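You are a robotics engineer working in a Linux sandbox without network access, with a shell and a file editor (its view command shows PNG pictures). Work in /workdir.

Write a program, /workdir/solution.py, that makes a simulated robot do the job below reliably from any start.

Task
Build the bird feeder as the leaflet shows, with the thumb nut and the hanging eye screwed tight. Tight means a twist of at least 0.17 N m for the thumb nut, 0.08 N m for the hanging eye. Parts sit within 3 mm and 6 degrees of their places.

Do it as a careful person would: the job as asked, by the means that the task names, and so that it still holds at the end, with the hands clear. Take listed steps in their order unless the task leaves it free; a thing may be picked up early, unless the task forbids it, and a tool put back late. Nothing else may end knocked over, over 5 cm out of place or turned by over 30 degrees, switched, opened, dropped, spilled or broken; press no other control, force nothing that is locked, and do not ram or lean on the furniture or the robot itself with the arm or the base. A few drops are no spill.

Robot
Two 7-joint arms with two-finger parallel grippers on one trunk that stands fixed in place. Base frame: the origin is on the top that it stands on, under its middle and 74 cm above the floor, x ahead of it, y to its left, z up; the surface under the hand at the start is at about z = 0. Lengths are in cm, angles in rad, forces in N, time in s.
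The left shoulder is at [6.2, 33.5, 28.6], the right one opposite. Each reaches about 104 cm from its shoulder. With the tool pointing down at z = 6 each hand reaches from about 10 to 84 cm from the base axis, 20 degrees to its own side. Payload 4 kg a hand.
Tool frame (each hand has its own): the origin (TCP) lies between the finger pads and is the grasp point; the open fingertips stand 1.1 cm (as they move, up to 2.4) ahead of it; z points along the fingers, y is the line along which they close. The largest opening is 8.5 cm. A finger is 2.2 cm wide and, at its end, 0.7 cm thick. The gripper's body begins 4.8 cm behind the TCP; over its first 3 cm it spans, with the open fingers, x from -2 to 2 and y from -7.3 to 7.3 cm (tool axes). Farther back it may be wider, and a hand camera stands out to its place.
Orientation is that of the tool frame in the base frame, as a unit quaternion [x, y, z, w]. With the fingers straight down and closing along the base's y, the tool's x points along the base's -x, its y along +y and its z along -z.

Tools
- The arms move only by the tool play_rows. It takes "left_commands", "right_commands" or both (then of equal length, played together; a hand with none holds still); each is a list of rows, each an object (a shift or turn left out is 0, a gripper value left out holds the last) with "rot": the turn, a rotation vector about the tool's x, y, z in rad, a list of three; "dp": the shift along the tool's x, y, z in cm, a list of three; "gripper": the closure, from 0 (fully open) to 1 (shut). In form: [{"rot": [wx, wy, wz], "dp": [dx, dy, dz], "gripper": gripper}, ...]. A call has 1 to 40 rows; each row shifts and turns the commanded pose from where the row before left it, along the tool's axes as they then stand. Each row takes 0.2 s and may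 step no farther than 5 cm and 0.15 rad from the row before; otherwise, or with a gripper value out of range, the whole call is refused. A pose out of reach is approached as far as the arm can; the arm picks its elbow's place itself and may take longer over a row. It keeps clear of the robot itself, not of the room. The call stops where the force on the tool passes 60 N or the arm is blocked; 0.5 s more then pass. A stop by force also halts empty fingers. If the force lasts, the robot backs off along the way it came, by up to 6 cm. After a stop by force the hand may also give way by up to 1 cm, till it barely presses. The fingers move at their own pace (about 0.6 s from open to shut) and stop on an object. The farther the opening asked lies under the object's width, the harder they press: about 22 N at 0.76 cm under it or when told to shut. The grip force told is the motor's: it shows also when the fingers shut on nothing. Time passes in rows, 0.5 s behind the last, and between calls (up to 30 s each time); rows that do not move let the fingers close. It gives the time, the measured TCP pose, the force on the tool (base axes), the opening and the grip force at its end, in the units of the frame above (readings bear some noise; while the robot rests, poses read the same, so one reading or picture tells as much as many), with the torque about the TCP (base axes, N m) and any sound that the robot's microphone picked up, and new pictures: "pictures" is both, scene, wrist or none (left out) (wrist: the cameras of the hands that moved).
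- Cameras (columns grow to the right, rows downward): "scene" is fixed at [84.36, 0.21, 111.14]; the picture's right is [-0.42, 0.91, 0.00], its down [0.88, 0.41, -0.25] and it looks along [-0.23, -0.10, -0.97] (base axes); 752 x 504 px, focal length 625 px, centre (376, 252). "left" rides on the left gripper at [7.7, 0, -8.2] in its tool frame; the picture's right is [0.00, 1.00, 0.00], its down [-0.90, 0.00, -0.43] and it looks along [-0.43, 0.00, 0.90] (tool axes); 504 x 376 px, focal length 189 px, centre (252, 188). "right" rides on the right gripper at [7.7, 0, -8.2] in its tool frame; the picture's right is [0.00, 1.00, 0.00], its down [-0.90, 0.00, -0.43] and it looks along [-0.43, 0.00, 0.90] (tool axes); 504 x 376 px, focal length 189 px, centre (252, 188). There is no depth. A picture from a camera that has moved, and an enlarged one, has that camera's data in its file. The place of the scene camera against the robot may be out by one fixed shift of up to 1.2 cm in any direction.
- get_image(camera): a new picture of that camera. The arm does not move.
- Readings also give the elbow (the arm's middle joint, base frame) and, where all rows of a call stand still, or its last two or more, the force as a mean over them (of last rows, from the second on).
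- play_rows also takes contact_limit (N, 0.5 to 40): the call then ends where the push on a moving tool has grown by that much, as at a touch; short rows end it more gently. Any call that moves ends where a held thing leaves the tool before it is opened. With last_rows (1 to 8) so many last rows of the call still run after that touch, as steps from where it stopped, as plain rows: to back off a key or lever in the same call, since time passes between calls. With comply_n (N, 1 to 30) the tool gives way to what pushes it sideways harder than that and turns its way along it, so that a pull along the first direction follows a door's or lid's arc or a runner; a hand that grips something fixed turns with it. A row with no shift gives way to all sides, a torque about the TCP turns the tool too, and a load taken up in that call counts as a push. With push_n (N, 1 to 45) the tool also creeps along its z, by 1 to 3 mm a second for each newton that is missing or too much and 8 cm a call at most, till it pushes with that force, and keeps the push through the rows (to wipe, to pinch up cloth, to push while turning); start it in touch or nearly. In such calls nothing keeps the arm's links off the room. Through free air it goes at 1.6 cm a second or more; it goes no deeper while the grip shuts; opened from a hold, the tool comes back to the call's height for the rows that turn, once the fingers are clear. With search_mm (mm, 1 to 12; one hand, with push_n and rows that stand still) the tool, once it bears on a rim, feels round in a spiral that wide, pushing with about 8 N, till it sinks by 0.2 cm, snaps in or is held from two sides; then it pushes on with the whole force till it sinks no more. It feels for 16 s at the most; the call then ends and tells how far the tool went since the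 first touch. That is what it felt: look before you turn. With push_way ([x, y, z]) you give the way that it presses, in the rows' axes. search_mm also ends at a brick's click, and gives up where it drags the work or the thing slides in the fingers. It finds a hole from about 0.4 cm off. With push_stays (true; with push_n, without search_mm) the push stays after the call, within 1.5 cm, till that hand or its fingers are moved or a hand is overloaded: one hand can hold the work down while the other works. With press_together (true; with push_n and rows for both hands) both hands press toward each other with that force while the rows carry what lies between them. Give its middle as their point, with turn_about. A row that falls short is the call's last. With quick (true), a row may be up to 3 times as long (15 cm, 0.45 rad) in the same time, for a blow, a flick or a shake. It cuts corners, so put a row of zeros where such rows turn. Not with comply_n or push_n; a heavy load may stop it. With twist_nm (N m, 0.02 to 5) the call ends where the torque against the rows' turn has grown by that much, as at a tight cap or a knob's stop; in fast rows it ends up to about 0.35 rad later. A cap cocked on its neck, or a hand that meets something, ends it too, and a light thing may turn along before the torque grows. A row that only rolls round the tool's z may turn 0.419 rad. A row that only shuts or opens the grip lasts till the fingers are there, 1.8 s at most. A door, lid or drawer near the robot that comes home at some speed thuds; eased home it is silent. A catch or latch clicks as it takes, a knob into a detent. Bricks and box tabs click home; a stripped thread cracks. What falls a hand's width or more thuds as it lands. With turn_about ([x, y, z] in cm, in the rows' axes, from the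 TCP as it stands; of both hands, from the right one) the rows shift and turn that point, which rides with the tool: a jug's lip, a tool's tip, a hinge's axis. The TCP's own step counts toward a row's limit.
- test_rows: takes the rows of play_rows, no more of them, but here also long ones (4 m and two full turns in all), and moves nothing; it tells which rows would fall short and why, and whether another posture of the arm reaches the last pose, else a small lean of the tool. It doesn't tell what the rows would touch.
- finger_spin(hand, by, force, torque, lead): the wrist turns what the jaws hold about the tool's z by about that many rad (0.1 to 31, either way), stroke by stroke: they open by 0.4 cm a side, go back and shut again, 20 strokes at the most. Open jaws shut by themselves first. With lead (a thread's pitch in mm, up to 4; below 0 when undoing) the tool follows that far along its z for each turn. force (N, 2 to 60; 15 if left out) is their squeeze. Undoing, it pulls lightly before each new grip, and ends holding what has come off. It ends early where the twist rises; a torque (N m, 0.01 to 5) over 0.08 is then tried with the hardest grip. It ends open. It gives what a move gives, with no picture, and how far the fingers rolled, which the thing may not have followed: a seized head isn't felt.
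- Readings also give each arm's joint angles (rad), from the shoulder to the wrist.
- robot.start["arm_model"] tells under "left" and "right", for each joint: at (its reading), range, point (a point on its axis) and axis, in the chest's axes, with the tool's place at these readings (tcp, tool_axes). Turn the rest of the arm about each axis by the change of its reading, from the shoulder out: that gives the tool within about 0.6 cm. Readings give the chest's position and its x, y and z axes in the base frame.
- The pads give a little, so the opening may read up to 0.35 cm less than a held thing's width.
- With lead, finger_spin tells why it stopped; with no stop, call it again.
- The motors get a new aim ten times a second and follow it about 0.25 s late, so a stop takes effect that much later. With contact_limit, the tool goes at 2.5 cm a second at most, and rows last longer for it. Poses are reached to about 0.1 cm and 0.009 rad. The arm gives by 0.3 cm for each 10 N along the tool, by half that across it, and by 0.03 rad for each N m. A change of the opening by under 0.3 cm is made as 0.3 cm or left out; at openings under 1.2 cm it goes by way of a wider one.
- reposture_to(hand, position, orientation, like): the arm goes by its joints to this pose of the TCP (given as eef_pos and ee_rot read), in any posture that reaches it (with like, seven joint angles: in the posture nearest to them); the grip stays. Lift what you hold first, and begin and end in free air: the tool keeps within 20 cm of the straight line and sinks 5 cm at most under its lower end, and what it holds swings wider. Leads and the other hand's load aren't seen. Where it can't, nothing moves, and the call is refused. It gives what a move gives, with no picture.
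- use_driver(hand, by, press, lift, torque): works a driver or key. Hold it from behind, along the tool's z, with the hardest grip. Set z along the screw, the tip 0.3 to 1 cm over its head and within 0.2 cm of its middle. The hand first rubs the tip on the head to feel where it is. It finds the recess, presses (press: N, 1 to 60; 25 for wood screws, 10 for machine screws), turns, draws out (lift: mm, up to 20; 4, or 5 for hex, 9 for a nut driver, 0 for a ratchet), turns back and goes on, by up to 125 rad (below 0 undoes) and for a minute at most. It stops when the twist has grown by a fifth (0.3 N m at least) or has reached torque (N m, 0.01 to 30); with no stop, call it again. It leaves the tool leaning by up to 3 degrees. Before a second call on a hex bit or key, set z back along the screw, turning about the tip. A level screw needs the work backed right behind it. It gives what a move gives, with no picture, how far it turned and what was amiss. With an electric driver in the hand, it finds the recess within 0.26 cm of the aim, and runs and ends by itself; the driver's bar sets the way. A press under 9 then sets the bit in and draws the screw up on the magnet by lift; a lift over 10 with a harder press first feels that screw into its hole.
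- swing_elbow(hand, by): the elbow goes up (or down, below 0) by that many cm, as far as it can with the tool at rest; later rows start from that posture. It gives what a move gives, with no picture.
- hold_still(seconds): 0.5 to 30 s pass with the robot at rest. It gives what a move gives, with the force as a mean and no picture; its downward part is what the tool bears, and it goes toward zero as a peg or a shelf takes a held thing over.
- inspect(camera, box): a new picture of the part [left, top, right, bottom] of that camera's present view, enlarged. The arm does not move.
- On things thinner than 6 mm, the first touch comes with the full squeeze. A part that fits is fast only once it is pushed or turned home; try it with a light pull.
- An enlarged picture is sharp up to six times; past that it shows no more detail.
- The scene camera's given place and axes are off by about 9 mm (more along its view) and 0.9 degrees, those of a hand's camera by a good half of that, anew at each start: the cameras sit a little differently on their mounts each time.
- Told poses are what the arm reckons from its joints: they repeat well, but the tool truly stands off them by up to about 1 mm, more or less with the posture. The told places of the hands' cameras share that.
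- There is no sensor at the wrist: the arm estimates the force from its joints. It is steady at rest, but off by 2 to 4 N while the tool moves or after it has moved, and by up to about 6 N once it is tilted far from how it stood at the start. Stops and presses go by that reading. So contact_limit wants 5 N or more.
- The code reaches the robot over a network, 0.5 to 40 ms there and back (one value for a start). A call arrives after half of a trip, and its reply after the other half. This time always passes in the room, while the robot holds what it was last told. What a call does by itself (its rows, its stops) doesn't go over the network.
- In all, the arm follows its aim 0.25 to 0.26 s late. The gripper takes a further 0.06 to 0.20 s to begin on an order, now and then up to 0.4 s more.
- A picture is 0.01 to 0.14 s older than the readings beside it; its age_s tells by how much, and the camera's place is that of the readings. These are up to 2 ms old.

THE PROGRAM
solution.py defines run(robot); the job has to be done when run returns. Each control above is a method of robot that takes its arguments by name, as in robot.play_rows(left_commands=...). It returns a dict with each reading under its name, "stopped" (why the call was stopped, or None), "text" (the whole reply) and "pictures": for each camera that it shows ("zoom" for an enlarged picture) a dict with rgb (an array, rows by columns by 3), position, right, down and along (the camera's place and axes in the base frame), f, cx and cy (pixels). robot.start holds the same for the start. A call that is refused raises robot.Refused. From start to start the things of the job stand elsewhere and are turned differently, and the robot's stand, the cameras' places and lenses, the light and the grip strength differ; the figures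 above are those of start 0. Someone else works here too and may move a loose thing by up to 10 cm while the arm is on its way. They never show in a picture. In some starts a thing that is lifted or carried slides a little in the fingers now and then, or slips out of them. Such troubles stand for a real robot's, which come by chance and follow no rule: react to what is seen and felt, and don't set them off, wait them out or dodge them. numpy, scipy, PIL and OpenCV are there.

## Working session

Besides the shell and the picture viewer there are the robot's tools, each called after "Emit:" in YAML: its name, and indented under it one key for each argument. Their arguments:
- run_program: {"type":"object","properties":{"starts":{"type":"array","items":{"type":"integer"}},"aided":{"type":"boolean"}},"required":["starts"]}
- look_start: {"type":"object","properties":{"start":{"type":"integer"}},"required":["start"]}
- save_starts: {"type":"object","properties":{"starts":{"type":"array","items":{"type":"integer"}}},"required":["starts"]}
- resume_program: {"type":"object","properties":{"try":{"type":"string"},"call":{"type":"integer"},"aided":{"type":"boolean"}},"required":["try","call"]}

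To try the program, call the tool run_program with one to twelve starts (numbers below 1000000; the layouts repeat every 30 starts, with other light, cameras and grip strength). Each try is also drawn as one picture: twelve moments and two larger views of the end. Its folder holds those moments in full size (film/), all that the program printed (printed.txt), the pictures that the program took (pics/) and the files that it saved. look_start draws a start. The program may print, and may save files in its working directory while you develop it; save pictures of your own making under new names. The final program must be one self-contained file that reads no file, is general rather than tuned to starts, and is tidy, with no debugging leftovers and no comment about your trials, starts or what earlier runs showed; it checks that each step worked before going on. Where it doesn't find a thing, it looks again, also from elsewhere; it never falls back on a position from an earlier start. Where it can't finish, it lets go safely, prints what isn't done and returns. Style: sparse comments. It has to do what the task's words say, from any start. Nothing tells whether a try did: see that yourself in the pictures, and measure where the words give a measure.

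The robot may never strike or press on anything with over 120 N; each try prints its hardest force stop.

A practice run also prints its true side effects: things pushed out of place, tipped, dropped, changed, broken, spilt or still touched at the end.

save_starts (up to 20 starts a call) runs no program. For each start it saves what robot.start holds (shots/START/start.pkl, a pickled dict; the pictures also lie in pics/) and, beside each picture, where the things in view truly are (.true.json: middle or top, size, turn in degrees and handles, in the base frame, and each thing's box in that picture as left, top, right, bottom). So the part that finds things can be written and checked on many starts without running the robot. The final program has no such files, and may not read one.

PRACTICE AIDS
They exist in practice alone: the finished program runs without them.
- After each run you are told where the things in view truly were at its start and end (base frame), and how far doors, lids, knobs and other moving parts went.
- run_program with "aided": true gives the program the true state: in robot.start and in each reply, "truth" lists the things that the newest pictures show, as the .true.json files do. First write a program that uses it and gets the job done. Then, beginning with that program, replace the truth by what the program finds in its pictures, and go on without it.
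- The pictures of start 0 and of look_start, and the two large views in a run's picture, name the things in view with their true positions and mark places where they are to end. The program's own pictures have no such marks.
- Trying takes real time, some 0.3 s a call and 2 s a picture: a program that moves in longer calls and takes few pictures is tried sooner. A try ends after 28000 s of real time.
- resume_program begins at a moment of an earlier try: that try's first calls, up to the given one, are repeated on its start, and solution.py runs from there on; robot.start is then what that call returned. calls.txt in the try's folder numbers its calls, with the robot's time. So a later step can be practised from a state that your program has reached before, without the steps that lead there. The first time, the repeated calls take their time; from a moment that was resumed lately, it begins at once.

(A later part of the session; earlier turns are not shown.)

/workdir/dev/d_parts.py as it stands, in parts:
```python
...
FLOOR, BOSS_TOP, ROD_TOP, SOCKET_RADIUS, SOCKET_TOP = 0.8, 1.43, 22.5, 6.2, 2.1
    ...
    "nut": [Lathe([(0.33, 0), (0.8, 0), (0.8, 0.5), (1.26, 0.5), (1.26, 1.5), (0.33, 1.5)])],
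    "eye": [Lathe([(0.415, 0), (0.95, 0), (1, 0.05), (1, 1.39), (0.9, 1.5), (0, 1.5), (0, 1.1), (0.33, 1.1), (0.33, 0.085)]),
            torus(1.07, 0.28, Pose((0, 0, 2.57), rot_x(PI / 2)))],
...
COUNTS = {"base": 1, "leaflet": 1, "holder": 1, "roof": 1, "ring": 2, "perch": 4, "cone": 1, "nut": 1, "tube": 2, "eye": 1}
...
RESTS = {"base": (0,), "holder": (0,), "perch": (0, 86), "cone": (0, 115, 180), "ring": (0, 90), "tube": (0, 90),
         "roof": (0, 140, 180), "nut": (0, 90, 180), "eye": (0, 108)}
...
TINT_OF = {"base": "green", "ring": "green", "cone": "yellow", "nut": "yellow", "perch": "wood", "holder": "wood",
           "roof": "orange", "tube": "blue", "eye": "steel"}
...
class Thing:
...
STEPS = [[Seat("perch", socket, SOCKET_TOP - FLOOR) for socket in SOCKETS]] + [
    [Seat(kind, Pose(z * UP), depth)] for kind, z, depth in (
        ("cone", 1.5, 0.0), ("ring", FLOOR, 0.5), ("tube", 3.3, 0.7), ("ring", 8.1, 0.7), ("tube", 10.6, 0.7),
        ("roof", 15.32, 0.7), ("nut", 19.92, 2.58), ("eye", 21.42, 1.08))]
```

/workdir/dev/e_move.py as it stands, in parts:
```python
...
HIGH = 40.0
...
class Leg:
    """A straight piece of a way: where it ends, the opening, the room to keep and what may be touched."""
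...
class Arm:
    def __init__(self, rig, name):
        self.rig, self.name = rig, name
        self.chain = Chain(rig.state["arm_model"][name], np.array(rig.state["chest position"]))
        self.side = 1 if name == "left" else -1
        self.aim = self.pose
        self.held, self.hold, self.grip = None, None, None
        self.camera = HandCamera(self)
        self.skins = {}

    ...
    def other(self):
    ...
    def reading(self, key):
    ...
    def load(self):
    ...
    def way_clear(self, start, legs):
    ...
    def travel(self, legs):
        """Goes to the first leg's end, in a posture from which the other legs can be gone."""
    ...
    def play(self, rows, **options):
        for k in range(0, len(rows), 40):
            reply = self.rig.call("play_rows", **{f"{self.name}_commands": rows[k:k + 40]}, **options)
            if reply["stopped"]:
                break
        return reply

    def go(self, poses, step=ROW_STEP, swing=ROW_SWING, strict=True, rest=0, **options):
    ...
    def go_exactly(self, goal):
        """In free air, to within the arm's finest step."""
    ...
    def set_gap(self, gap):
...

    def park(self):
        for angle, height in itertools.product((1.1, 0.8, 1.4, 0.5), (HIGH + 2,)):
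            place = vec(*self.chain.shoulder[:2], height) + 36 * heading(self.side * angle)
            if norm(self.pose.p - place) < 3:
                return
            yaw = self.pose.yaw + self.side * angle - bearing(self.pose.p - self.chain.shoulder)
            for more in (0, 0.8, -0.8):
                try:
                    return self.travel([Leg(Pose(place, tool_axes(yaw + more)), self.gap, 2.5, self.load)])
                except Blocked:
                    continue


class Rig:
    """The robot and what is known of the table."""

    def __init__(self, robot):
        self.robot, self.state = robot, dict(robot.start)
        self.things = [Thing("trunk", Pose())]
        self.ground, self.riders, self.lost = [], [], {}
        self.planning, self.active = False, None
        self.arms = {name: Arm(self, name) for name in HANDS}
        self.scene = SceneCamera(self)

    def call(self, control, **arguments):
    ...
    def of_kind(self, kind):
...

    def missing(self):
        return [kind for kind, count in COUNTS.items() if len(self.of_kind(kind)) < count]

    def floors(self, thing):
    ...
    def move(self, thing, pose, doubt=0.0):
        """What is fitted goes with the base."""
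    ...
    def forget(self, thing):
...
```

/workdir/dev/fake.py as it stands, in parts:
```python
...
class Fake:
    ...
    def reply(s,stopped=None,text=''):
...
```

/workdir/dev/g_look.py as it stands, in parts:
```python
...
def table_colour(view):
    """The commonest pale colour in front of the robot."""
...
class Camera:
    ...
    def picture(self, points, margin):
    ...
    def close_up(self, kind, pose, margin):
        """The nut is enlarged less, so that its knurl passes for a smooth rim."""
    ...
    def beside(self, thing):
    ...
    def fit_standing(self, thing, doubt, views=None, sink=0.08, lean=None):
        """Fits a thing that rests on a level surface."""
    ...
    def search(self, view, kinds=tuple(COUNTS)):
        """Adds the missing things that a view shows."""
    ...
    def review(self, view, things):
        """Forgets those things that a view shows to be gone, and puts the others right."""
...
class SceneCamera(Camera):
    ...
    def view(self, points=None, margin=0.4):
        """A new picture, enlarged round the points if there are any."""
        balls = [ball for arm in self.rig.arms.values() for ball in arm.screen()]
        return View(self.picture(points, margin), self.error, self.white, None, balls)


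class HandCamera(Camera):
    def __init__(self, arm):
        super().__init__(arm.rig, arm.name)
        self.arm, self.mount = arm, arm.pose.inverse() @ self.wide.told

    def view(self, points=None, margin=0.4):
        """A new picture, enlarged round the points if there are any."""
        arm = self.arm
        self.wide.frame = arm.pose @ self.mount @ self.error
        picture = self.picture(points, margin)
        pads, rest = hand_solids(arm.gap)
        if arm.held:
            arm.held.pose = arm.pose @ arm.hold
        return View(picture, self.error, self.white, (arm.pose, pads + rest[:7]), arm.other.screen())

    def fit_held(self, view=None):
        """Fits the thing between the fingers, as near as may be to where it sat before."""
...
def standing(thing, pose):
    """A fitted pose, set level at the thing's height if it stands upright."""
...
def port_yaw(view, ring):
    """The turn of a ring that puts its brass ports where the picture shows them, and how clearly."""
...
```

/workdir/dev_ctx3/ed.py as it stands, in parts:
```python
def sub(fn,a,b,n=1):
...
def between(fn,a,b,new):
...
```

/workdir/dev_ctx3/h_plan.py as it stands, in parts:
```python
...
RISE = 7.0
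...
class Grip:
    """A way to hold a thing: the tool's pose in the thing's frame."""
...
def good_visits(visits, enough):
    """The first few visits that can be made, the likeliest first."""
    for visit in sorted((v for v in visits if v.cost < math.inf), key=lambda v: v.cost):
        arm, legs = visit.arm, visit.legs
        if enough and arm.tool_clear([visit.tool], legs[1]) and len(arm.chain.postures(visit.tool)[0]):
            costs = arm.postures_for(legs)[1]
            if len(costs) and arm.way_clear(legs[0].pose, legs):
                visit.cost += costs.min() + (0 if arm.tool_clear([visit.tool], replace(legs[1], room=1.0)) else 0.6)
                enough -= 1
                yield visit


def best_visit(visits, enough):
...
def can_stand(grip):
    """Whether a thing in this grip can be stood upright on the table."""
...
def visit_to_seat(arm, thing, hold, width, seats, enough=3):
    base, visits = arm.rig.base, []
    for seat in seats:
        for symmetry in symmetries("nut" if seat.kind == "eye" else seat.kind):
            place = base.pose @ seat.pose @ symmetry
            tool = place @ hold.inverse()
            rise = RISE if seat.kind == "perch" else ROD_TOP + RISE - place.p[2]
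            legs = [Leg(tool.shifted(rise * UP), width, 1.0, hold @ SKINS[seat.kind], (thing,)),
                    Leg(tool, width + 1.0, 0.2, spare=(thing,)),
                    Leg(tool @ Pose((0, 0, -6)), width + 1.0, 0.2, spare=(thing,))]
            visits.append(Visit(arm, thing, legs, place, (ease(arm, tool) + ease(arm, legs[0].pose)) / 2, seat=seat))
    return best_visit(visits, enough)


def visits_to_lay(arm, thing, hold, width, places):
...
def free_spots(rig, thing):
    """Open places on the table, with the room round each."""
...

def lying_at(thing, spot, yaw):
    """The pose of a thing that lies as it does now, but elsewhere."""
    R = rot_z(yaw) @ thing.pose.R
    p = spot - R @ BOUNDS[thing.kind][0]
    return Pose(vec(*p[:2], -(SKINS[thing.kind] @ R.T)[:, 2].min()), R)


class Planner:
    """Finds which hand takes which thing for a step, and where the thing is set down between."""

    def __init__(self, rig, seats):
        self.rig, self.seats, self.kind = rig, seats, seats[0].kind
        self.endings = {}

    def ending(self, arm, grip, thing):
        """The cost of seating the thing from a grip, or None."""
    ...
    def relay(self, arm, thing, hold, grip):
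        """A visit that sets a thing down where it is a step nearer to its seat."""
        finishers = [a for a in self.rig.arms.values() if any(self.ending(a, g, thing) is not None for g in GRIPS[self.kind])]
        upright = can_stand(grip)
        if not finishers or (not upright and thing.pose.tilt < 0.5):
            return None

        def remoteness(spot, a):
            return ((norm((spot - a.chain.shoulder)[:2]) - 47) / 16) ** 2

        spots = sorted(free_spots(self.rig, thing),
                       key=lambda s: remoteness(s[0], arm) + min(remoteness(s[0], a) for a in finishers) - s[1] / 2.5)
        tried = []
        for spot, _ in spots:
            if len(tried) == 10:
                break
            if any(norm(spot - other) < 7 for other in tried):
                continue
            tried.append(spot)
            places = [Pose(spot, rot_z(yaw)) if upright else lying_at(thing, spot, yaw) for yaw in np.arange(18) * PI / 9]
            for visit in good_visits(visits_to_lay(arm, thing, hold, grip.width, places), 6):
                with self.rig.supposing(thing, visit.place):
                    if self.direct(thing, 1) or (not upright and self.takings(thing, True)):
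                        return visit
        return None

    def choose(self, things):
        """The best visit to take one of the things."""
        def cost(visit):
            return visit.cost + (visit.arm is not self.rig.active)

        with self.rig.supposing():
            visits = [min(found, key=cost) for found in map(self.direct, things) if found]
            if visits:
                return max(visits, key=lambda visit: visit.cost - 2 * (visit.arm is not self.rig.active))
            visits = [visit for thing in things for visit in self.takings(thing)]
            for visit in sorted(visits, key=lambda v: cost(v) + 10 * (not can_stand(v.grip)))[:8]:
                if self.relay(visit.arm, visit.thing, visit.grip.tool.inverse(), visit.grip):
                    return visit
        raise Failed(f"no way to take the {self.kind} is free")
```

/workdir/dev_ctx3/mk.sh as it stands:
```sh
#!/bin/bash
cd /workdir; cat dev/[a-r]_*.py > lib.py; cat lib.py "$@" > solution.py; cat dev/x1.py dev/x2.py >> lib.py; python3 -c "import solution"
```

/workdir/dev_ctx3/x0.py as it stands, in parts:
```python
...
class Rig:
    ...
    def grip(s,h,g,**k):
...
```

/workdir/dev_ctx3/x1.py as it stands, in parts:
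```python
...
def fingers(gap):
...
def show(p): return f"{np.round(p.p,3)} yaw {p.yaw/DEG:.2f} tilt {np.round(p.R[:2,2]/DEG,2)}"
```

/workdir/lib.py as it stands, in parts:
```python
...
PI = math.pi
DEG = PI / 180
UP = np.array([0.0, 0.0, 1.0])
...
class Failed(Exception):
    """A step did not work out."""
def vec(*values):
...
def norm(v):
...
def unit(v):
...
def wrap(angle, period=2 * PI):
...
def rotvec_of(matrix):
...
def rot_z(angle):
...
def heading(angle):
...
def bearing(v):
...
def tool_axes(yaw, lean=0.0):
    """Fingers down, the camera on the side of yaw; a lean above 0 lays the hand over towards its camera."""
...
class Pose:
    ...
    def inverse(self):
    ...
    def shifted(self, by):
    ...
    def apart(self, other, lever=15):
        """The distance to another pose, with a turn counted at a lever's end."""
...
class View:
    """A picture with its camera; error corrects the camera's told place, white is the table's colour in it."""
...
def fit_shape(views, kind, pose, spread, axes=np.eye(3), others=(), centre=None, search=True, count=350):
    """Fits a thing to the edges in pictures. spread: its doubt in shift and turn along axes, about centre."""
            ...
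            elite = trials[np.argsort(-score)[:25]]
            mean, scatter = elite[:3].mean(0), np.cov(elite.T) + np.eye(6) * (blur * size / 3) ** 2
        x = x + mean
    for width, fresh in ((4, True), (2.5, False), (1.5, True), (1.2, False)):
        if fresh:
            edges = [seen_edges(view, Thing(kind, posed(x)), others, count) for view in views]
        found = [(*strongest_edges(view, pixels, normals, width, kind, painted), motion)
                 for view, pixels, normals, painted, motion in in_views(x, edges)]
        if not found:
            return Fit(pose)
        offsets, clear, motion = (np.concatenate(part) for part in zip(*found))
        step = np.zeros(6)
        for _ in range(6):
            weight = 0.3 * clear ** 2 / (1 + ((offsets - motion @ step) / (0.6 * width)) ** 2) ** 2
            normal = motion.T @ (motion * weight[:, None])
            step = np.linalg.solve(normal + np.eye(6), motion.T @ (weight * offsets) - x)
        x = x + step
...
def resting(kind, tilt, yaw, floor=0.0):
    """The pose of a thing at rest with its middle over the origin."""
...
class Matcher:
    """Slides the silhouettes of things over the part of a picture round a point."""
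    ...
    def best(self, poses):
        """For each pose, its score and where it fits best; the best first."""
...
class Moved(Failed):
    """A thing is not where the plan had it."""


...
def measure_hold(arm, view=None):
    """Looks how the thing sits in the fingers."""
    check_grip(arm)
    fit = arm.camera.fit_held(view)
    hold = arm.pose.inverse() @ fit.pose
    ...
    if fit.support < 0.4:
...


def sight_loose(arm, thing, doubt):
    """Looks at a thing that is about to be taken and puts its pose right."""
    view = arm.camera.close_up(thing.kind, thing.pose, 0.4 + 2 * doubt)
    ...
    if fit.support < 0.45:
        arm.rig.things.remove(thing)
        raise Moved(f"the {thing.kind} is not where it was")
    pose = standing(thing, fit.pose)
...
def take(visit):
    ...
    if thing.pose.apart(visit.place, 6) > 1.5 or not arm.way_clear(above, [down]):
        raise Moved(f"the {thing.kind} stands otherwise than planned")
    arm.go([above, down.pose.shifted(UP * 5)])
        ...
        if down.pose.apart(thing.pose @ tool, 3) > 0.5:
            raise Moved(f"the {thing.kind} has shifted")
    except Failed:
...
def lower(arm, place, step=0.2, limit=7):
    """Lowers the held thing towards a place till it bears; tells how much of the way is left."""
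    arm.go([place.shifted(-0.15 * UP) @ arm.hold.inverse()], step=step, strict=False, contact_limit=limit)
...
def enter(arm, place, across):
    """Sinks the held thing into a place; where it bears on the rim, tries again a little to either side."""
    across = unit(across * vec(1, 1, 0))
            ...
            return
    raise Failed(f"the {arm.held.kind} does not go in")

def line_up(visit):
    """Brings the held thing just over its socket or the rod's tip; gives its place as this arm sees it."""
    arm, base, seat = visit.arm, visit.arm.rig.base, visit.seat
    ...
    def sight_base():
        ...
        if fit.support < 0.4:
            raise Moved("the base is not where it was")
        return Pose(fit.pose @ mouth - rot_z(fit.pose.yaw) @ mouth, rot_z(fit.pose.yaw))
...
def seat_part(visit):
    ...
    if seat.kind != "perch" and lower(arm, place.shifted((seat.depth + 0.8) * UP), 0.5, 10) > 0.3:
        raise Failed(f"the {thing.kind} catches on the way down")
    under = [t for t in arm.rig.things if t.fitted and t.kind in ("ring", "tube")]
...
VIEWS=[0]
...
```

```bash
cd /workdir/dev; cat > k_work.py <<'E'
# ---------------------------------------------------------------- keeping track

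class Moved(Failed):
    """A thing is not where the plan had it."""


def use(arm):
    """Gives one arm the table to itself."""
    arm.other.park()
    arm.rig.active = arm


def hover(arm, point, turned=0.0):
    """Brings the hand's camera high over a point."""
    use(arm)
    for height, more in itertools.product((HIGH - 8, HIGH), (0, 0.8, -0.8, 1.6, -1.6)):
        pose = Pose(vec(*point[:2], height), tool_axes(bearing(point - arm.chain.shoulder) + turned + more))
        with contextlib.suppress(Blocked):
            arm.travel([Leg(pose, arm.gap, 2.5, arm.load)])
            return True
    return False


def lookouts(rig):
    """Places to look from by hand: where things were last seen, then all over the table."""
    for kind in set(rig.missing()) & set(rig.lost):
        place = rig.lost[kind].p
        arm = min(rig.arms.values(), key=lambda arm: abs(norm((place - arm.chain.shoulder)[:2]) - 42) + 15 * (arm is not rig.active))
        yield from ((arm, place, turned) for turned in (0, 2.2, -2.2))
    for arm in sorted(rig.arms.values(), key=lambda arm: arm is not rig.active):
        for distance, angle, turned in ((40, -0.7, 0), (58, -0.3, PI), (55, 0.4, PI), (32, 0.2, 0), (38, 1.0, 0), (30, -1.2, 0)):
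            yield arm, arm.chain.shoulder + distance * heading(arm.side * angle), turned


def survey(rig, kinds=tuple(COUNTS)):
    """Finds what is missing: by the scene camera, then with the arms out of its way, then with the hands."""
    def complete(camera):
        view = camera.view()
        camera.review(view, rig.loose())
        camera.search(view, kinds)
        return not set(kinds) & set(rig.missing())

    if complete(rig.scene):
        return
    if any([arm.park() for arm in rig.arms.values()]) and complete(rig.scene):
        return
    for arm, point, turned in lookouts(rig):
        if hover(arm, point, turned) and complete(arm.camera):
            return
    raise Failed("not found: " + ", ".join(kind for kind in rig.missing() if kind in kinds))


def check_surroundings(visit):
    """Looks whether anything has been moved while the arm was on its way."""
    arm, rig = visit.arm, visit.arm.rig
    near = [thing for thing in rig.loose() if thing.distance(visit.tool.p[None], 30)[0] < 25 and thing is not visit.thing]
    for camera in (arm.camera, rig.scene) if near else ():
        camera.review(camera.view(), near)
        if any(thing not in rig.things for thing in near):
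            raise Moved("something has been moved")


# ---------------------------------------------------------------- handling

@contextlib.contextmanager
def visiting(visit):
    """Goes to the top of a visit; after trouble below, comes straight back up."""
    arm = visit.arm
    use(arm)
    try:
        arm.travel(visit.legs)
    except Blocked:
        arm.rig.barred.append((arm, visit.tool))
        raise
    try:
        yield arm
    except Failed:
        rise = visit.legs[0].pose.p[2] - arm.pose.p[2]
        if rise > 0.5:
            with contextlib.suppress(Failed):
                arm.go([arm.pose.shifted(rise * UP)], step=1.0)
        raise


def measure_hold(arm):
    """Looks how the thing sits in the fingers."""
    fit = arm.camera.fit_held()
    hold = arm.pose.inverse() @ fit.pose
    LOG('hold', round(fit.support, 2), np.round(hold.p - arm.hold.p, 2), np.round(rotvec_of(hold.R @ arm.hold.R.T) / DEG, 1), arm.gap)
    if fit.support < 0.4 or abs(arm.gap - arm.grip.width) > 0.45:
        arm.setbacks += 2
        raise Failed(f"the {arm.held.kind} does not sit right in the fingers")
    arm.hold, arm.held.pose = hold, fit.pose


def sight_loose(arm, thing, doubt):
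    """Looks at a thing that is about to be taken and puts its pose right."""
    view = arm.camera.close_up(thing.kind, thing.pose, 0.4 + 2 * doubt)
    fit = arm.camera.fit_standing(thing, doubt, [view])
    LOG('loose', thing.kind, round(fit.support, 2), np.round(fit.pose.p - thing.pose.p, 2))
    if fit.support < 0.42:
        arm.rig.forget(thing)
        raise Moved(f"the {thing.kind} is not where it was")
    pose = standing(thing, fit.pose)
    if thing.kind == "ring" and thing.level:
        yaw, clear = port_yaw(view, Thing("ring", fit.pose))
        LOG('port', round(yaw / DEG, 1), round(clear, 2))
        pose = pose @ Pose(R=rot_z(yaw if clear > 0.3 else 0))
    thing.pose, thing.doubt = pose, 0.0


def take(visit):
    thing, tool = visit.thing, visit.place.inverse() @ visit.tool
    with visiting(visit) as arm:
        arm.set_gap(visit.legs[0].gap)
        check_surroundings(visit)
        sight_loose(arm, thing, 0.25 + thing.doubt)
        down = replace(visit.legs[1], pose=thing.pose @ tool, room=0.2)
        above = down.pose.shifted(visit.legs[0].pose.p - visit.tool.p)
        if thing.pose.apart(visit.place, 6) > 1.5 or not arm.way_clear(above, [down]):
            raise Moved(f"the {thing.kind} stands otherwise than planned")
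        arm.go([above, down.pose.shifted(UP * 5)])
        arm.go([down.pose], contact_limit=10)
        sight_loose(arm, thing, 0.12)
        if down.pose.apart(thing.pose @ tool, 3) > 0.5:
            raise Moved(f"the {thing.kind} has shifted")
        arm.set_gap(0)
        if abs(arm.gap - visit.grip.width) > 0.45:
            LOG('gap', arm.gap)
            arm.set_gap(down.gap)
            thing.doubt = 0.3
            raise Failed(f"the fingers did not shut on the {thing.kind} as planned")
        hold = arm.pose.inverse() @ thing.pose
        arm.held, arm.grip, arm.setbacks = thing, visit.grip, 0
        arm.hold = hold.shifted(vec(0, tool.inverse().p[1] - hold.p[1], 0))
        fit = arm.camera.fit_standing(thing, 0.1)
        if fit.support > 0.5:
            arm.hold = arm.pose.inverse() @ fit.pose
        LOG('closed', arm.gap, round(fit.support, 2), np.round(arm.hold.p - hold.p, 2))
        arm.go([above], step=1.5)
        measure_hold(arm)


def let_go(arm, gap):
    arm.held.pose = arm.pose @ arm.hold
    arm.held = None
    arm.set_gap(arm.gap + 0.3)
    arm.set_gap(gap)


def lay(visit):
    """Sets the held thing down on the table; feels its way from higher up if it is unsure of the hold."""
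    thing, sure = visit.thing, False
    with visiting(visit) as arm:
        check_surroundings(visit)
        with contextlib.suppress(Failed):
            measure_hold(arm)
            sure = True
        tool = visit.place @ arm.hold.inverse()
        arm.go([tool.shifted((0.8 if sure else 4) * UP)], step=2)
        arm.go([tool.shifted(-0.05 * UP)], step=0.2, strict=False, contact_limit=7)
        let_go(arm, visit.legs[1].gap)
        thing.pose, thing.doubt = visit.place, 0.2
        arm.go([tool.shifted(RISE * UP)], step=1.5)
        arm.camera.review(arm.camera.view(), [thing])


def lower(arm, place, step=0.2, limit=7):
    """Lowers the held thing towards a place till it bears; tells how much of the way is left."""
    arm.go([place.shifted(-0.15 * UP) @ arm.hold.inverse()], step=step, strict=False, contact_limit=limit)
    LOG('lower', np.round((arm.pose @ arm.hold).p - place.p, 2), np.round(arm.reading('force'), 1))
    return (arm.pose @ arm.hold).p[2] - place.p[2]


def enter(arm, place):
    """Sinks the held thing into a place; where it bears on the rim, tries again a little to either side."""
    across = unit(arm.pose.R[:, 0] * vec(1, 1, 0))
    for k, side in [(0, 0), (1, 0), (-1, 0), (2, 0), (-2, 0), (0, 1), (0, -1), (3, 0), (-3, 0)]:
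        aim = place.shifted(0.1 * (k * across + side * np.cross(UP, across)))
        if k or side:
            arm.go([arm.aim.shifted(0.4 * UP)])
            arm.go_exactly(aim.shifted((left + 0.3) * UP) @ arm.hold.inverse())
        lower(arm, aim)
        measure_hold(arm)
        left = (arm.pose @ arm.hold).p[2] - place.p[2]
        if left < 0.25:
            return
    raise Failed(f"the {arm.held.kind} does not go in")


def line_up(visit):
    """Brings the held thing just over its socket or the rod's tip; gives its place as this arm sees it."""
    arm, base, seat = visit.arm, visit.arm.rig.base, visit.seat
    mouth = seat.pose.p + seat.depth * UP if seat.kind == "perch" else ROD_TOP * UP
    relative = base.pose.inverse() @ visit.place
    around = base.pose @ (mouth + np.array([[1, 1, 0.5], [-1, -1, -1.5], [1, -1, 0], [-1, 1, 0]]))

    def sight_base():
        fit = fit_shape(views, "base", base.pose, [0.2, 0.2, 0.08, 0.002, 0.002, 0.012], others=arm.camera.beside(base),
                        centre=base.pose @ mouth)
        LOG('base', round(fit.support, 2), np.round(fit.pose @ mouth - base.pose @ mouth, 3), round(wrap(fit.pose.yaw - base.pose.yaw) / DEG, 1))
        if fit.support < 0.4:
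            arm.rig.forget(base)
            raise Moved("the base is not where it was")
        return Pose(fit.pose @ mouth - rot_z(fit.pose.yaw) @ mouth, rot_z(fit.pose.yaw))

    def over(height):
        return (seen @ relative).shifted((mouth[2] - relative.p[2] + height) * UP) @ arm.hold.inverse()

    if seat.kind == "roof":
        arm.go([arm.aim @ Pose((-8, 0, 0))], rest=2)
    views = [arm.camera.view(base.pose @ DISH), arm.camera.view(around)]
    seen = sight_base()
    if seat.kind == "roof":
        arm.go([over(RISE)])
    arm.go([over(2.5)], rest=2)
    measure_hold(arm)
    if seat.kind != "roof":
        views.append(arm.camera.view(around))
        seen = sight_base()
    arm.rig.move(base, standing(base, seen))
    arm.go_exactly(over(0.4))
    return seen @ relative


def run_down(arm, place, gap, strokes):
    """Screws the held thing down by half turns; tells whether it came to a firm stop."""
    top, width = arm.aim.shifted(-0.1 * UP), arm.gap
    depth = max(0.0, (top @ arm.hold).p[2] - place.p[2])

    def at(stroke, angle):
        return top.turned(-angle * UP, place.p).shifted(-min(0.05 * stroke, depth) * UP)

    for stroke in range(strokes):
        if stroke:
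            arm.set_gap(gap)
            arm.go([at(stroke, PI / 2), at(stroke, 0)] if angle > PI / 2 else [at(stroke, 0)], swing=0.4, rest=1)
            arm.set_gap(0)
        angle = 0.0
        while angle < PI - 0.05:
            ahead = [at(stroke + a / PI, a) for a in (PI / 2, PI) if a > angle + 0.05]
            free = arm.go(ahead, swing=0.27, strict=False, twist_nm=0.3)
            angle = PI if free else wrap(top.yaw - arm.pose.yaw - PI / 2) + PI / 2
            LOG('stroke', stroke, free, round(angle, 2), np.round(arm.pose.p - top.p, 2), arm.gap, forces(arm))
            if not free and arm.held.kind == "nut":
                return True
            for _ in range(0 if free else 5):
                if arm.gap < width + 0.07:
                    angle += 0.06
                    arm.go([at(stroke + angle / PI, angle)], rest=2, strict=False)
                    LOG('on', arm.gap, forces(arm))
            if arm.gap > width + 0.07 and arm.held.kind == "eye":
                arm.go([at(stroke + angle / PI, angle - 0.1)], strict=False)
                return True
    return False


def screw(arm, place):
    """Screws the nut or the eye tight; the flat eye prises the fingers apart when it is."""
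    thing = arm.held
    if thing.kind == "nut":
        enter(arm, Pose(vec(*place.p[:2], ROD_TOP - 1.5), place.R))
        lower(arm, place)
        run_down(arm, place, 3.5, 12)
        arm.held = None
        for _ in range(4):
            stopped = arm.rig.call("finger_spin", hand=arm.name, by=12.6, lead=1.0, torque=0.3)["stopped"] or ""
            if "torque asked" in stopped or "too hard" in stopped:
                return
    else:
        enter(arm, Pose(vec(*place.p[:2], ROD_TOP - 0.37), place.R))
        tight = run_down(arm, place, 3.6, 16)
        let_go(arm, 3.6)
        if tight:
            return
    thing.pose = place
    raise Failed(f"the {thing.kind} does not come tight")


def seat_part(visit):
    thing, seat = visit.thing, visit.seat
    with visiting(visit) as arm:
        arm.setbacks += 1
        place = line_up(visit)
        if seat.kind in SCREWED:
            screw(arm, place)
            place = Pose(place.p, (arm.pose @ arm.hold).R)
            arm.set_gap(4.0)
        else:
            if seat.kind in ("cone", "roof"):
                enter(arm, Pose(vec(*place.p[:2], ROD_TOP - 1.5), place.R))
            if seat.kind != "perch" and lower(arm, place.shifted((seat.depth + 0.8) * UP), 0.5, 10) > 0.3:
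                raise Failed(f"the {thing.kind} catches on the way down")
            enter(arm, place)
            let_go(arm, visit.legs[1].gap)
        arm.go([arm.pose @ Pose((0, 0, -6))], step=2)
        thing.pose = place
        fit = arm.camera.fit_standing(thing, 0.15, sink=0.3, lean=0.03)
        LOG('after', round(fit.support, 2), np.round(fit.pose.p - place.p, 2), round(fit.pose.tilt / DEG, 1), 't', arm.rig.state['time'])
        if fit.support < 0.3 or norm(fit.pose.p - place.p) > 0.35 or fit.pose.tilt > 5 * DEG:
            thing.pose = fit.pose
            raise Failed(f"the {thing.kind} does not sit in its place")
        thing.fitted = True


E
cat > m_main.py <<'E'
# ---------------------------------------------------------------- the job

def get_ready(rig):
    """Clears the view, sets the cameras right by the base, and finds everything."""
    for arm in rig.arms.values():
        arm.go([Pose(vec(*arm.pose.p[:2], max(HIGH, arm.pose.p[2])), arm.pose.R)], strict=False)
    for arm in rig.arms.values():
        arm.park()
    survey(rig, ("base", "leaflet"))
    for arm in sorted(rig.arms.values(), key=lambda arm: -norm(rig.base.centre - arm.chain.shoulder)):
        if not arm.camera.calibrated:
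            use(arm)
            LOG('cal', arm.name, round(arm.camera.calibrate(rig.base), 2), np.round(arm.camera.error.p, 2), show(rig.base.pose), rig.state['time'])
    rig.active.park()
    rig.scene.calibrate(rig.base)
    rig.forget(rig.of_kind("leaflet")[0])


def set_aside(arm):
    """Stands the held thing on any free spot near by."""
    thing = arm.held
    for spot, _ in sorted(free_spots(arm.rig, thing), key=lambda s: norm(s[0] - arm.pose.p) / 8 - s[1])[:40:4]:
        visit = best_visit(visits_to_lay(arm, thing, arm.hold, arm.grip.width, places_at(thing, arm.grip, spot)), 2)
        if visit:
            return lay(visit)
    raise Failed(f"there is no room to set the {thing.kind} down")


def advance(rig, seats):
    """Does the next thing towards filling one of the seats."""
    arm = next((arm for arm in rig.arms.values() if arm.held), None)
    if arm is None or "base" in rig.missing():
        survey(rig)
    planner = Planner(rig, seats)
    if arm is None:
        visit = planner.choose([thing for thing in rig.loose() if thing.kind == planner.kind])
        LOG('TAKE', visit.thing.kind, visit.arm.name, visit.thing.centre.round(), rig.state['time'])
        return take(visit)
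    visit = arm.grip.final and arm.setbacks < 2 and visit_to_seat(arm, arm.held, arm.hold, arm.grip.width, seats)
    if visit:
        seat_part(visit)
        return seats.remove(visit.seat)
    visit = planner.relay(arm, arm.held, arm.hold, arm.grip)
    LOG('LAY', visit and visit.place.p.round())
    return lay(visit) if visit else set_aside(arm)


def persist(work, done, setbacks):
    """Repeats some work till it is done, through so many setbacks."""
    for _ in range(4 * setbacks):
        if done():
            return
        try:
            work()
        except Failed as trouble:
            print(f"Setback: {trouble}.")
            setbacks -= 1
            if not setbacks:
                raise
    raise Failed("the work makes no headway")


def clear_away(rig):
    """Sets down what is held and takes the hands away."""
    for arm in sorted(rig.arms.values(), key=lambda arm: arm is not rig.active):
        with contextlib.suppress(Failed):
            persist(lambda: set_aside(arm), lambda: arm.held is None, 3)
        with contextlib.suppress(Failed):
            arm.park()


def run(robot):
    rig, steps = Rig(robot), [list(seats) for seats in STEPS]
    try:
        persist(lambda: get_ready(rig), lambda: rig.scene.calibrated, 3)
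        for seats in steps:
            persist(lambda: advance(rig, seats), lambda: not seats, 8 + 2 * len(seats))
        print("The feeder is built.")
    except (Failed, robot.Refused) as trouble:
        print(f"Stopped: {trouble}. Not done:", ", ".join(seat.kind for seats in steps for seat in seats))
    clear_away(rig)
E
python3 - <<'E'
from ed import *
sub('d_parts.py','("eye", 21.42, 1.08)','("eye", 21.82, 0.68)')
sub('d_parts.py','(0, 1.1), (0.33, 1.1), (0.33, 0.085)','(0, 0.7), (0.33, 0.7), (0.33, 0.085)')
sub('d_parts.py','''DISH =''','''SCREWED = ("nut", "eye")
DISH =''')
sub('e_move.py','''        self.held, self.hold, self.grip = None, None, None
''','''        self.held, self.hold, self.grip, self.setbacks = None, None, None, 0
''')
sub('e_move.py','''            if reply["stopped"]:
                break
        return reply
''','''            if self.held and self.gap < min(0.25, self.grip.width - 0.4):
                self.drop()
            if reply["stopped"]:
                break
        return reply

    def drop(self):
        thing, self.held = self.held, None
        thing.pose, self.aim = self.pose @ self.hold, self.pose
        self.rig.forget(thing)
        raise Failed(f"the {thing.kind} slipped out of the fingers")
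''')
between('e_move.py','    def park(self):','class Rig','''    def park(self):
        """Takes the arm off to its side; tells whether it moved."""
        places = [(angle, vec(*self.chain.shoulder[:2], HIGH + 2) + 36 * heading(self.side * angle)) for angle in (1.1, 0.8, 1.4, 0.5)]
        if any(norm(self.pose.p - place) < 3 for _, place in places):
            return False
        for (angle, place), more in itertools.product(places, (0, 0.8, -0.8)):
            yaw = self.pose.yaw + self.side * angle - bearing(self.pose.p - self.chain.shoulder)
            with contextlib.suppress(Blocked):
                self.travel([Leg(Pose(place, tool_axes(yaw + more)), self.gap, 2.5, self.load)])
                break
        return True


''')
sub('e_move.py','''self.ground, self.riders, self.lost = [], [], {}''','''self.ground, self.riders, self.barred, self.lost = [], [], [], {}''')
sub('e_move.py','''    def missing(self):
        return [kind for kind, count in COUNTS.items() if len(self.of_kind(kind)) < count]
''','''    def loose(self):
        held = [arm.held for arm in self.arms.values()]
        return [thing for thing in self.things if thing.kind in TINT_OF and not thing.fitted and thing not in held]

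    def missing(self):
        kinds = [thing.kind for thing in self.things + self.riders]
        return [kind for kind, count in COUNTS.items() if kinds.count(kind) < count]
''')
sub('g_look.py','''        return View(self.picture(points, margin), self.error, self.white, None, balls)
''','''        return View(self.picture(points, margin), self.error, self.white, None, balls)

    def calibrate(self, base):
        """Finds where the camera stands, from the base whose place the hands have measured."""
        self.white = table_colour(self.view())
        view = self.close_up("base", base.pose, 6.0)
        seen = Matcher(view, "base", base.centre, 6.0, []).best([base.pose])[0][1]
        views = [self.close_up("base", seen, 1.5), self.view(seen @ DISH, 1.5)]
        for doubt in (1.0, 0.3):
            fit = fit_shape(views, "base", seen, doubt * vec(0.5, 0.5, 1.0, 0.015, 0.015, 0.03))
            seen = fit.pose
        LOG('scene', round(fit.support, 2), np.round(seen.p - base.pose.p, 2))
        if fit.support < 0.5:
            raise Failed("the scene camera does not show the base clearly")
        self.wide.frame = base.pose @ seen.inverse() @ self.wide.told
        self.error, self.calibrated = self.wide.told.inverse() @ self.wide.frame, True
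''')
sub('h_plan.py','''        if enough and arm.tool_clear''','''        if any(other is arm and tool.apart(visit.tool) < 5 for other, tool in arm.rig.barred):
            continue
        if enough and arm.tool_clear''')
sub('h_plan.py','''                    Leg(tool @ Pose((0, 0, -6)), width + 1.0, 0.2, spare=(thing,))]
''','''                    Leg(tool @ Pose((0, 0, -6)), width + 1.0, 0.2, spare=(thing,))]
            if seat.kind in SCREWED:
                legs[2:] = [Leg(tool @ Pose(R=rot_z(roll)), 4.0, 0.2, spare=(thing,)) for roll in (PI / 2, PI, PI + 0.3)]
''')
between('h_plan.py','def lying_at','class Planner','''def places_at(thing, grip, spot):
    """Poses at a spot, turned all ways: upright if the grip allows, else as the thing lay."""
    tilt = 0 if can_stand(grip) else min(RESTS[thing.kind], key=lambda tilt: abs(tilt * DEG - thing.pose.tilt))
    sides = [0, PI] if tilt else [0]
    return [resting(thing.kind, tilt, yaw).shifted(spot) @ Pose(R=rot_z(side)) for yaw in np.arange(18) * PI / 9 for side in sides]


''')
sub('h_plan.py','''            places = [Pose(spot, rot_z(yaw)) if upright else lying_at(thing, spot, yaw) for yaw in np.arange(18) * PI / 9]
            for visit in good_visits(visits_to_lay(arm, thing, hold, grip.width, places), 6):''','''            for visit in good_visits(visits_to_lay(arm, thing, hold, grip.width, places_at(thing, grip, spot)), 6):''')
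sub('h_plan.py','''        raise Failed(f"no way to take''','''        self.rig.barred.clear()
        raise Failed(f"no way to take''')
E
cat > x2.py <<'E'
import base64, os
import inspect as _insp
np.set_printoptions(legacy='1.25',suppress=True)
def forces(a): return f"F{np.round(a.reading('force'),1)} M{np.round(a.reading('moment'),2)}"
LOGFILE=[None]; VIEWS=[0]; CALLS=[0]
def LOG(*a): print('  ',*a,f'#{VIEWS[0]}',file=LOGFILE[0],flush=True)
def record_views(cls):
    old=cls.view
    def view(s,*a,**k):
        v=old(s,*a,**k); rig=s.rig; VIEWS[0]+=1; st=_insp.stack(0); arm=getattr(s,'arm',None)
        pickle.dump(dict(jpg=cv2.imencode('.jpg',v.rgb,[1,97,cv2.IMWRITE_JPEG_SAMPLING_FACTOR,cv2.IMWRITE_JPEG_SAMPLING_FACTOR_444])[1],told=(v.told.p,v.told.R),f=v.f,mid=v.middle,err=(s.error.p,s.error.R),white=s.white,tool=arm and (arm.pose.p,arm.pose.R),gap=arm and arm.gap,balls=v.balls,
          things=[(t.kind,t.pose.p,t.pose.R,t.doubt,t.fitted) for t in rig.things],held=rig.things.index(arm.held) if arm and arm.held else None,by=[f.function for f in st[1:5]],time=rig.state['time'],arm=s.name,truth=rig.state.get('truth')),open(f'v_{VIEWS[0]:03d}.pkl','wb'))
        return v
    cls.view=view
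def recorded(fn):
    d=pickle.load(open(fn,'rb')); p,R=d['told']
    v=View(dict(rgb=cv2.imdecode(d['jpg'],1),position=p,right=R[:,0],down=R[:,1],along=R[:,2],f=d['f'],cx=d['mid'][0]+.5,cy=d['mid'][1]+.5),Pose(*d['err']),d['white'],d['tool'] and (Pose(*d['tool']),fingers(d['gap'])),d.get('balls',()))
    v.things=[Thing(k,Pose(p,R),do,f) for k,p,R,do,f in d['things']]; v.held=None if d['held'] is None else v.things[d['held']]; v.by=d['by']; v.tool=d['tool'] and Pose(*d['tool']); v.time=d['time']; v.gap=d['gap']; v.name=d['arm']; v.truth=d.get('truth')
    return v
def save_state(rig,name,extra=None):
    cam=lambda c:dict(err=(c.error.p,c.error.R),cal=c.calibrated,white=c.white)
    d=dict(things=[(t.kind,t.pose.p,t.pose.R,t.doubt,t.fitted) for t in rig.things],
      arms={n:dict(cam(a.camera),held=rig.things.index(a.held) if a.held else None,hold=(a.hold.p,a.hold.R) if a.held else None,aim=(a.aim.p,a.aim.R),grip=(a.grip.tool.p,a.grip.tool.R,a.grip.width,a.grip.cost,a.grip.final) if a.held else None) for n,a in rig.arms.items()},
      scene=cam(rig.scene),start=rig.first,ground=rig.ground,active=rig.active and rig.active.name,extra=extra,lost={k:(p.p,p.R) for k,p in rig.lost.items()},state={k:v for k,v in rig.state.items() if k!='pictures'})
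    pickle.dump(d,open(f'state_{name}.pkl','wb'))
def load_state(rig,d):
    rig.things=[Thing(k,Pose(p,R),do,f) for k,p,R,do,f in d['things']]
    def cam(c,e): c.error=Pose(*e['err']); c.calibrated=e['cal']; c.white=e['white']; c.wide.frame=c.wide.told@c.error
    cam(rig.scene,d['scene'])
    for n,a in rig.arms.items():
        e=d['arms'][n]; cam(a.camera,e); a.aim=Pose(*e['aim'])
        if e['held'] is not None: a.held=rig.things[e['held']]; a.hold=Pose(*e['hold']); g=e['grip']; a.grip=Grip(Pose(*g[:2]),*g[2:])
    rig.ground=d['ground']; rig.active=rig.arms.get(d['active']); rig.lost={k:Pose(*p) for k,p in d['lost'].items()}
class Wrap:
    def __init__(s,robot,start): s.r=robot; s.start=start
    def __getattr__(s,k):
        f=getattr(s.r,k)
        if k=='Refused': return f
        def g(**a):
            CALLS[0]+=1; r=f(**a)
            if k=='reposture_to': LOG('reposture',r['time'])
            if r.get('stopped') and 'changed by as much as was asked' not in r['stopped']: LOG('stopped:',r['stopped'][:200])
            for line in r['text'].splitlines():
                if 'sound' in line.lower() or 'heard' in line.lower(): LOG(line[:150])
            return r
        return g
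def dev_run(robot,state=None,stop=None):
    global Rig, advance, print, STEPS
    import builtins, traceback
    LOGFILE[0]=open('log.txt','w'); record_views(HandCamera); record_views(SceneCamera)
    def print(*a,file=None,**k):
        builtins.print(*a,file=LOGFILE[0],flush=True)
        if file is None: builtins.print(*a,f'#{VIEWS[0]}')
    d=state and pickle.load(open(state,'rb')); RealRig,real_advance=Rig,advance
    if d: STEPS=[[STEPS[d['extra'][0]][k] for k in d['extra'][1]]]+STEPS[d['extra'][0]+1:]; skipped=d['extra'][0]
    def Rig(w):
        rig=RealRig(w); rig.first=dict(w.start)
        if d: rig.state.update(robot.start); rig.state.update(robot.hold_still(seconds=.5)); load_state(rig,d)
        return rig
    def advance(rig,seats):
        n=[k for k,s in enumerate(ALL_STEPS) if seats[0] in s][0]
        save_state(rig,f'{CALLS[0]:03d}',(n,[ALL_STEPS[n].index(s) for s in seats])); LOG('-- call',CALLS[0],'t',rig.state['time'])
        if stop is not None: stop(rig,n)
        real_advance(rig,seats)
    try: main_run(Wrap(robot,d['start'] if d else robot.start))
    except SystemExit: pass
    except Exception: print(traceback.format_exc()[-1500:])
ALL_STEPS=list(STEPS); main_run=run
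E
cat > t_survey.py <<'E'
def run(robot):
    def stop(rig,n):
        try: survey(rig)
        except Failed as e: print(e)
        save_state(rig,'end'); raise SystemExit
    dev_run(robot,stop=stop)
E
echo 'def run(robot): dev_run(robot)' > t_all.py
cd ..; bash dev/mk.sh dev/x1.py dev/x2.py dev/t_survey.py; sed -n 1,12p runs/018_start3/calls.txt; grep -c . runs/018_start3/calls.txt; grep -c test_rows runs/018_start3/calls.txt
```

```text
1 1.5 s test_rows
2 6.0 s play_rows
3 9.3 s play_rows
4 26.9 s reposture_to
5 27.0 s test_rows
6 28.7 s play_rows
7 28.7 s get_image
8 29.5 s play_rows
9 29.5 s inspect
10 29.5 s inspect
11 33.7 s play_rows
12 33.7 s inspect
302
22
```

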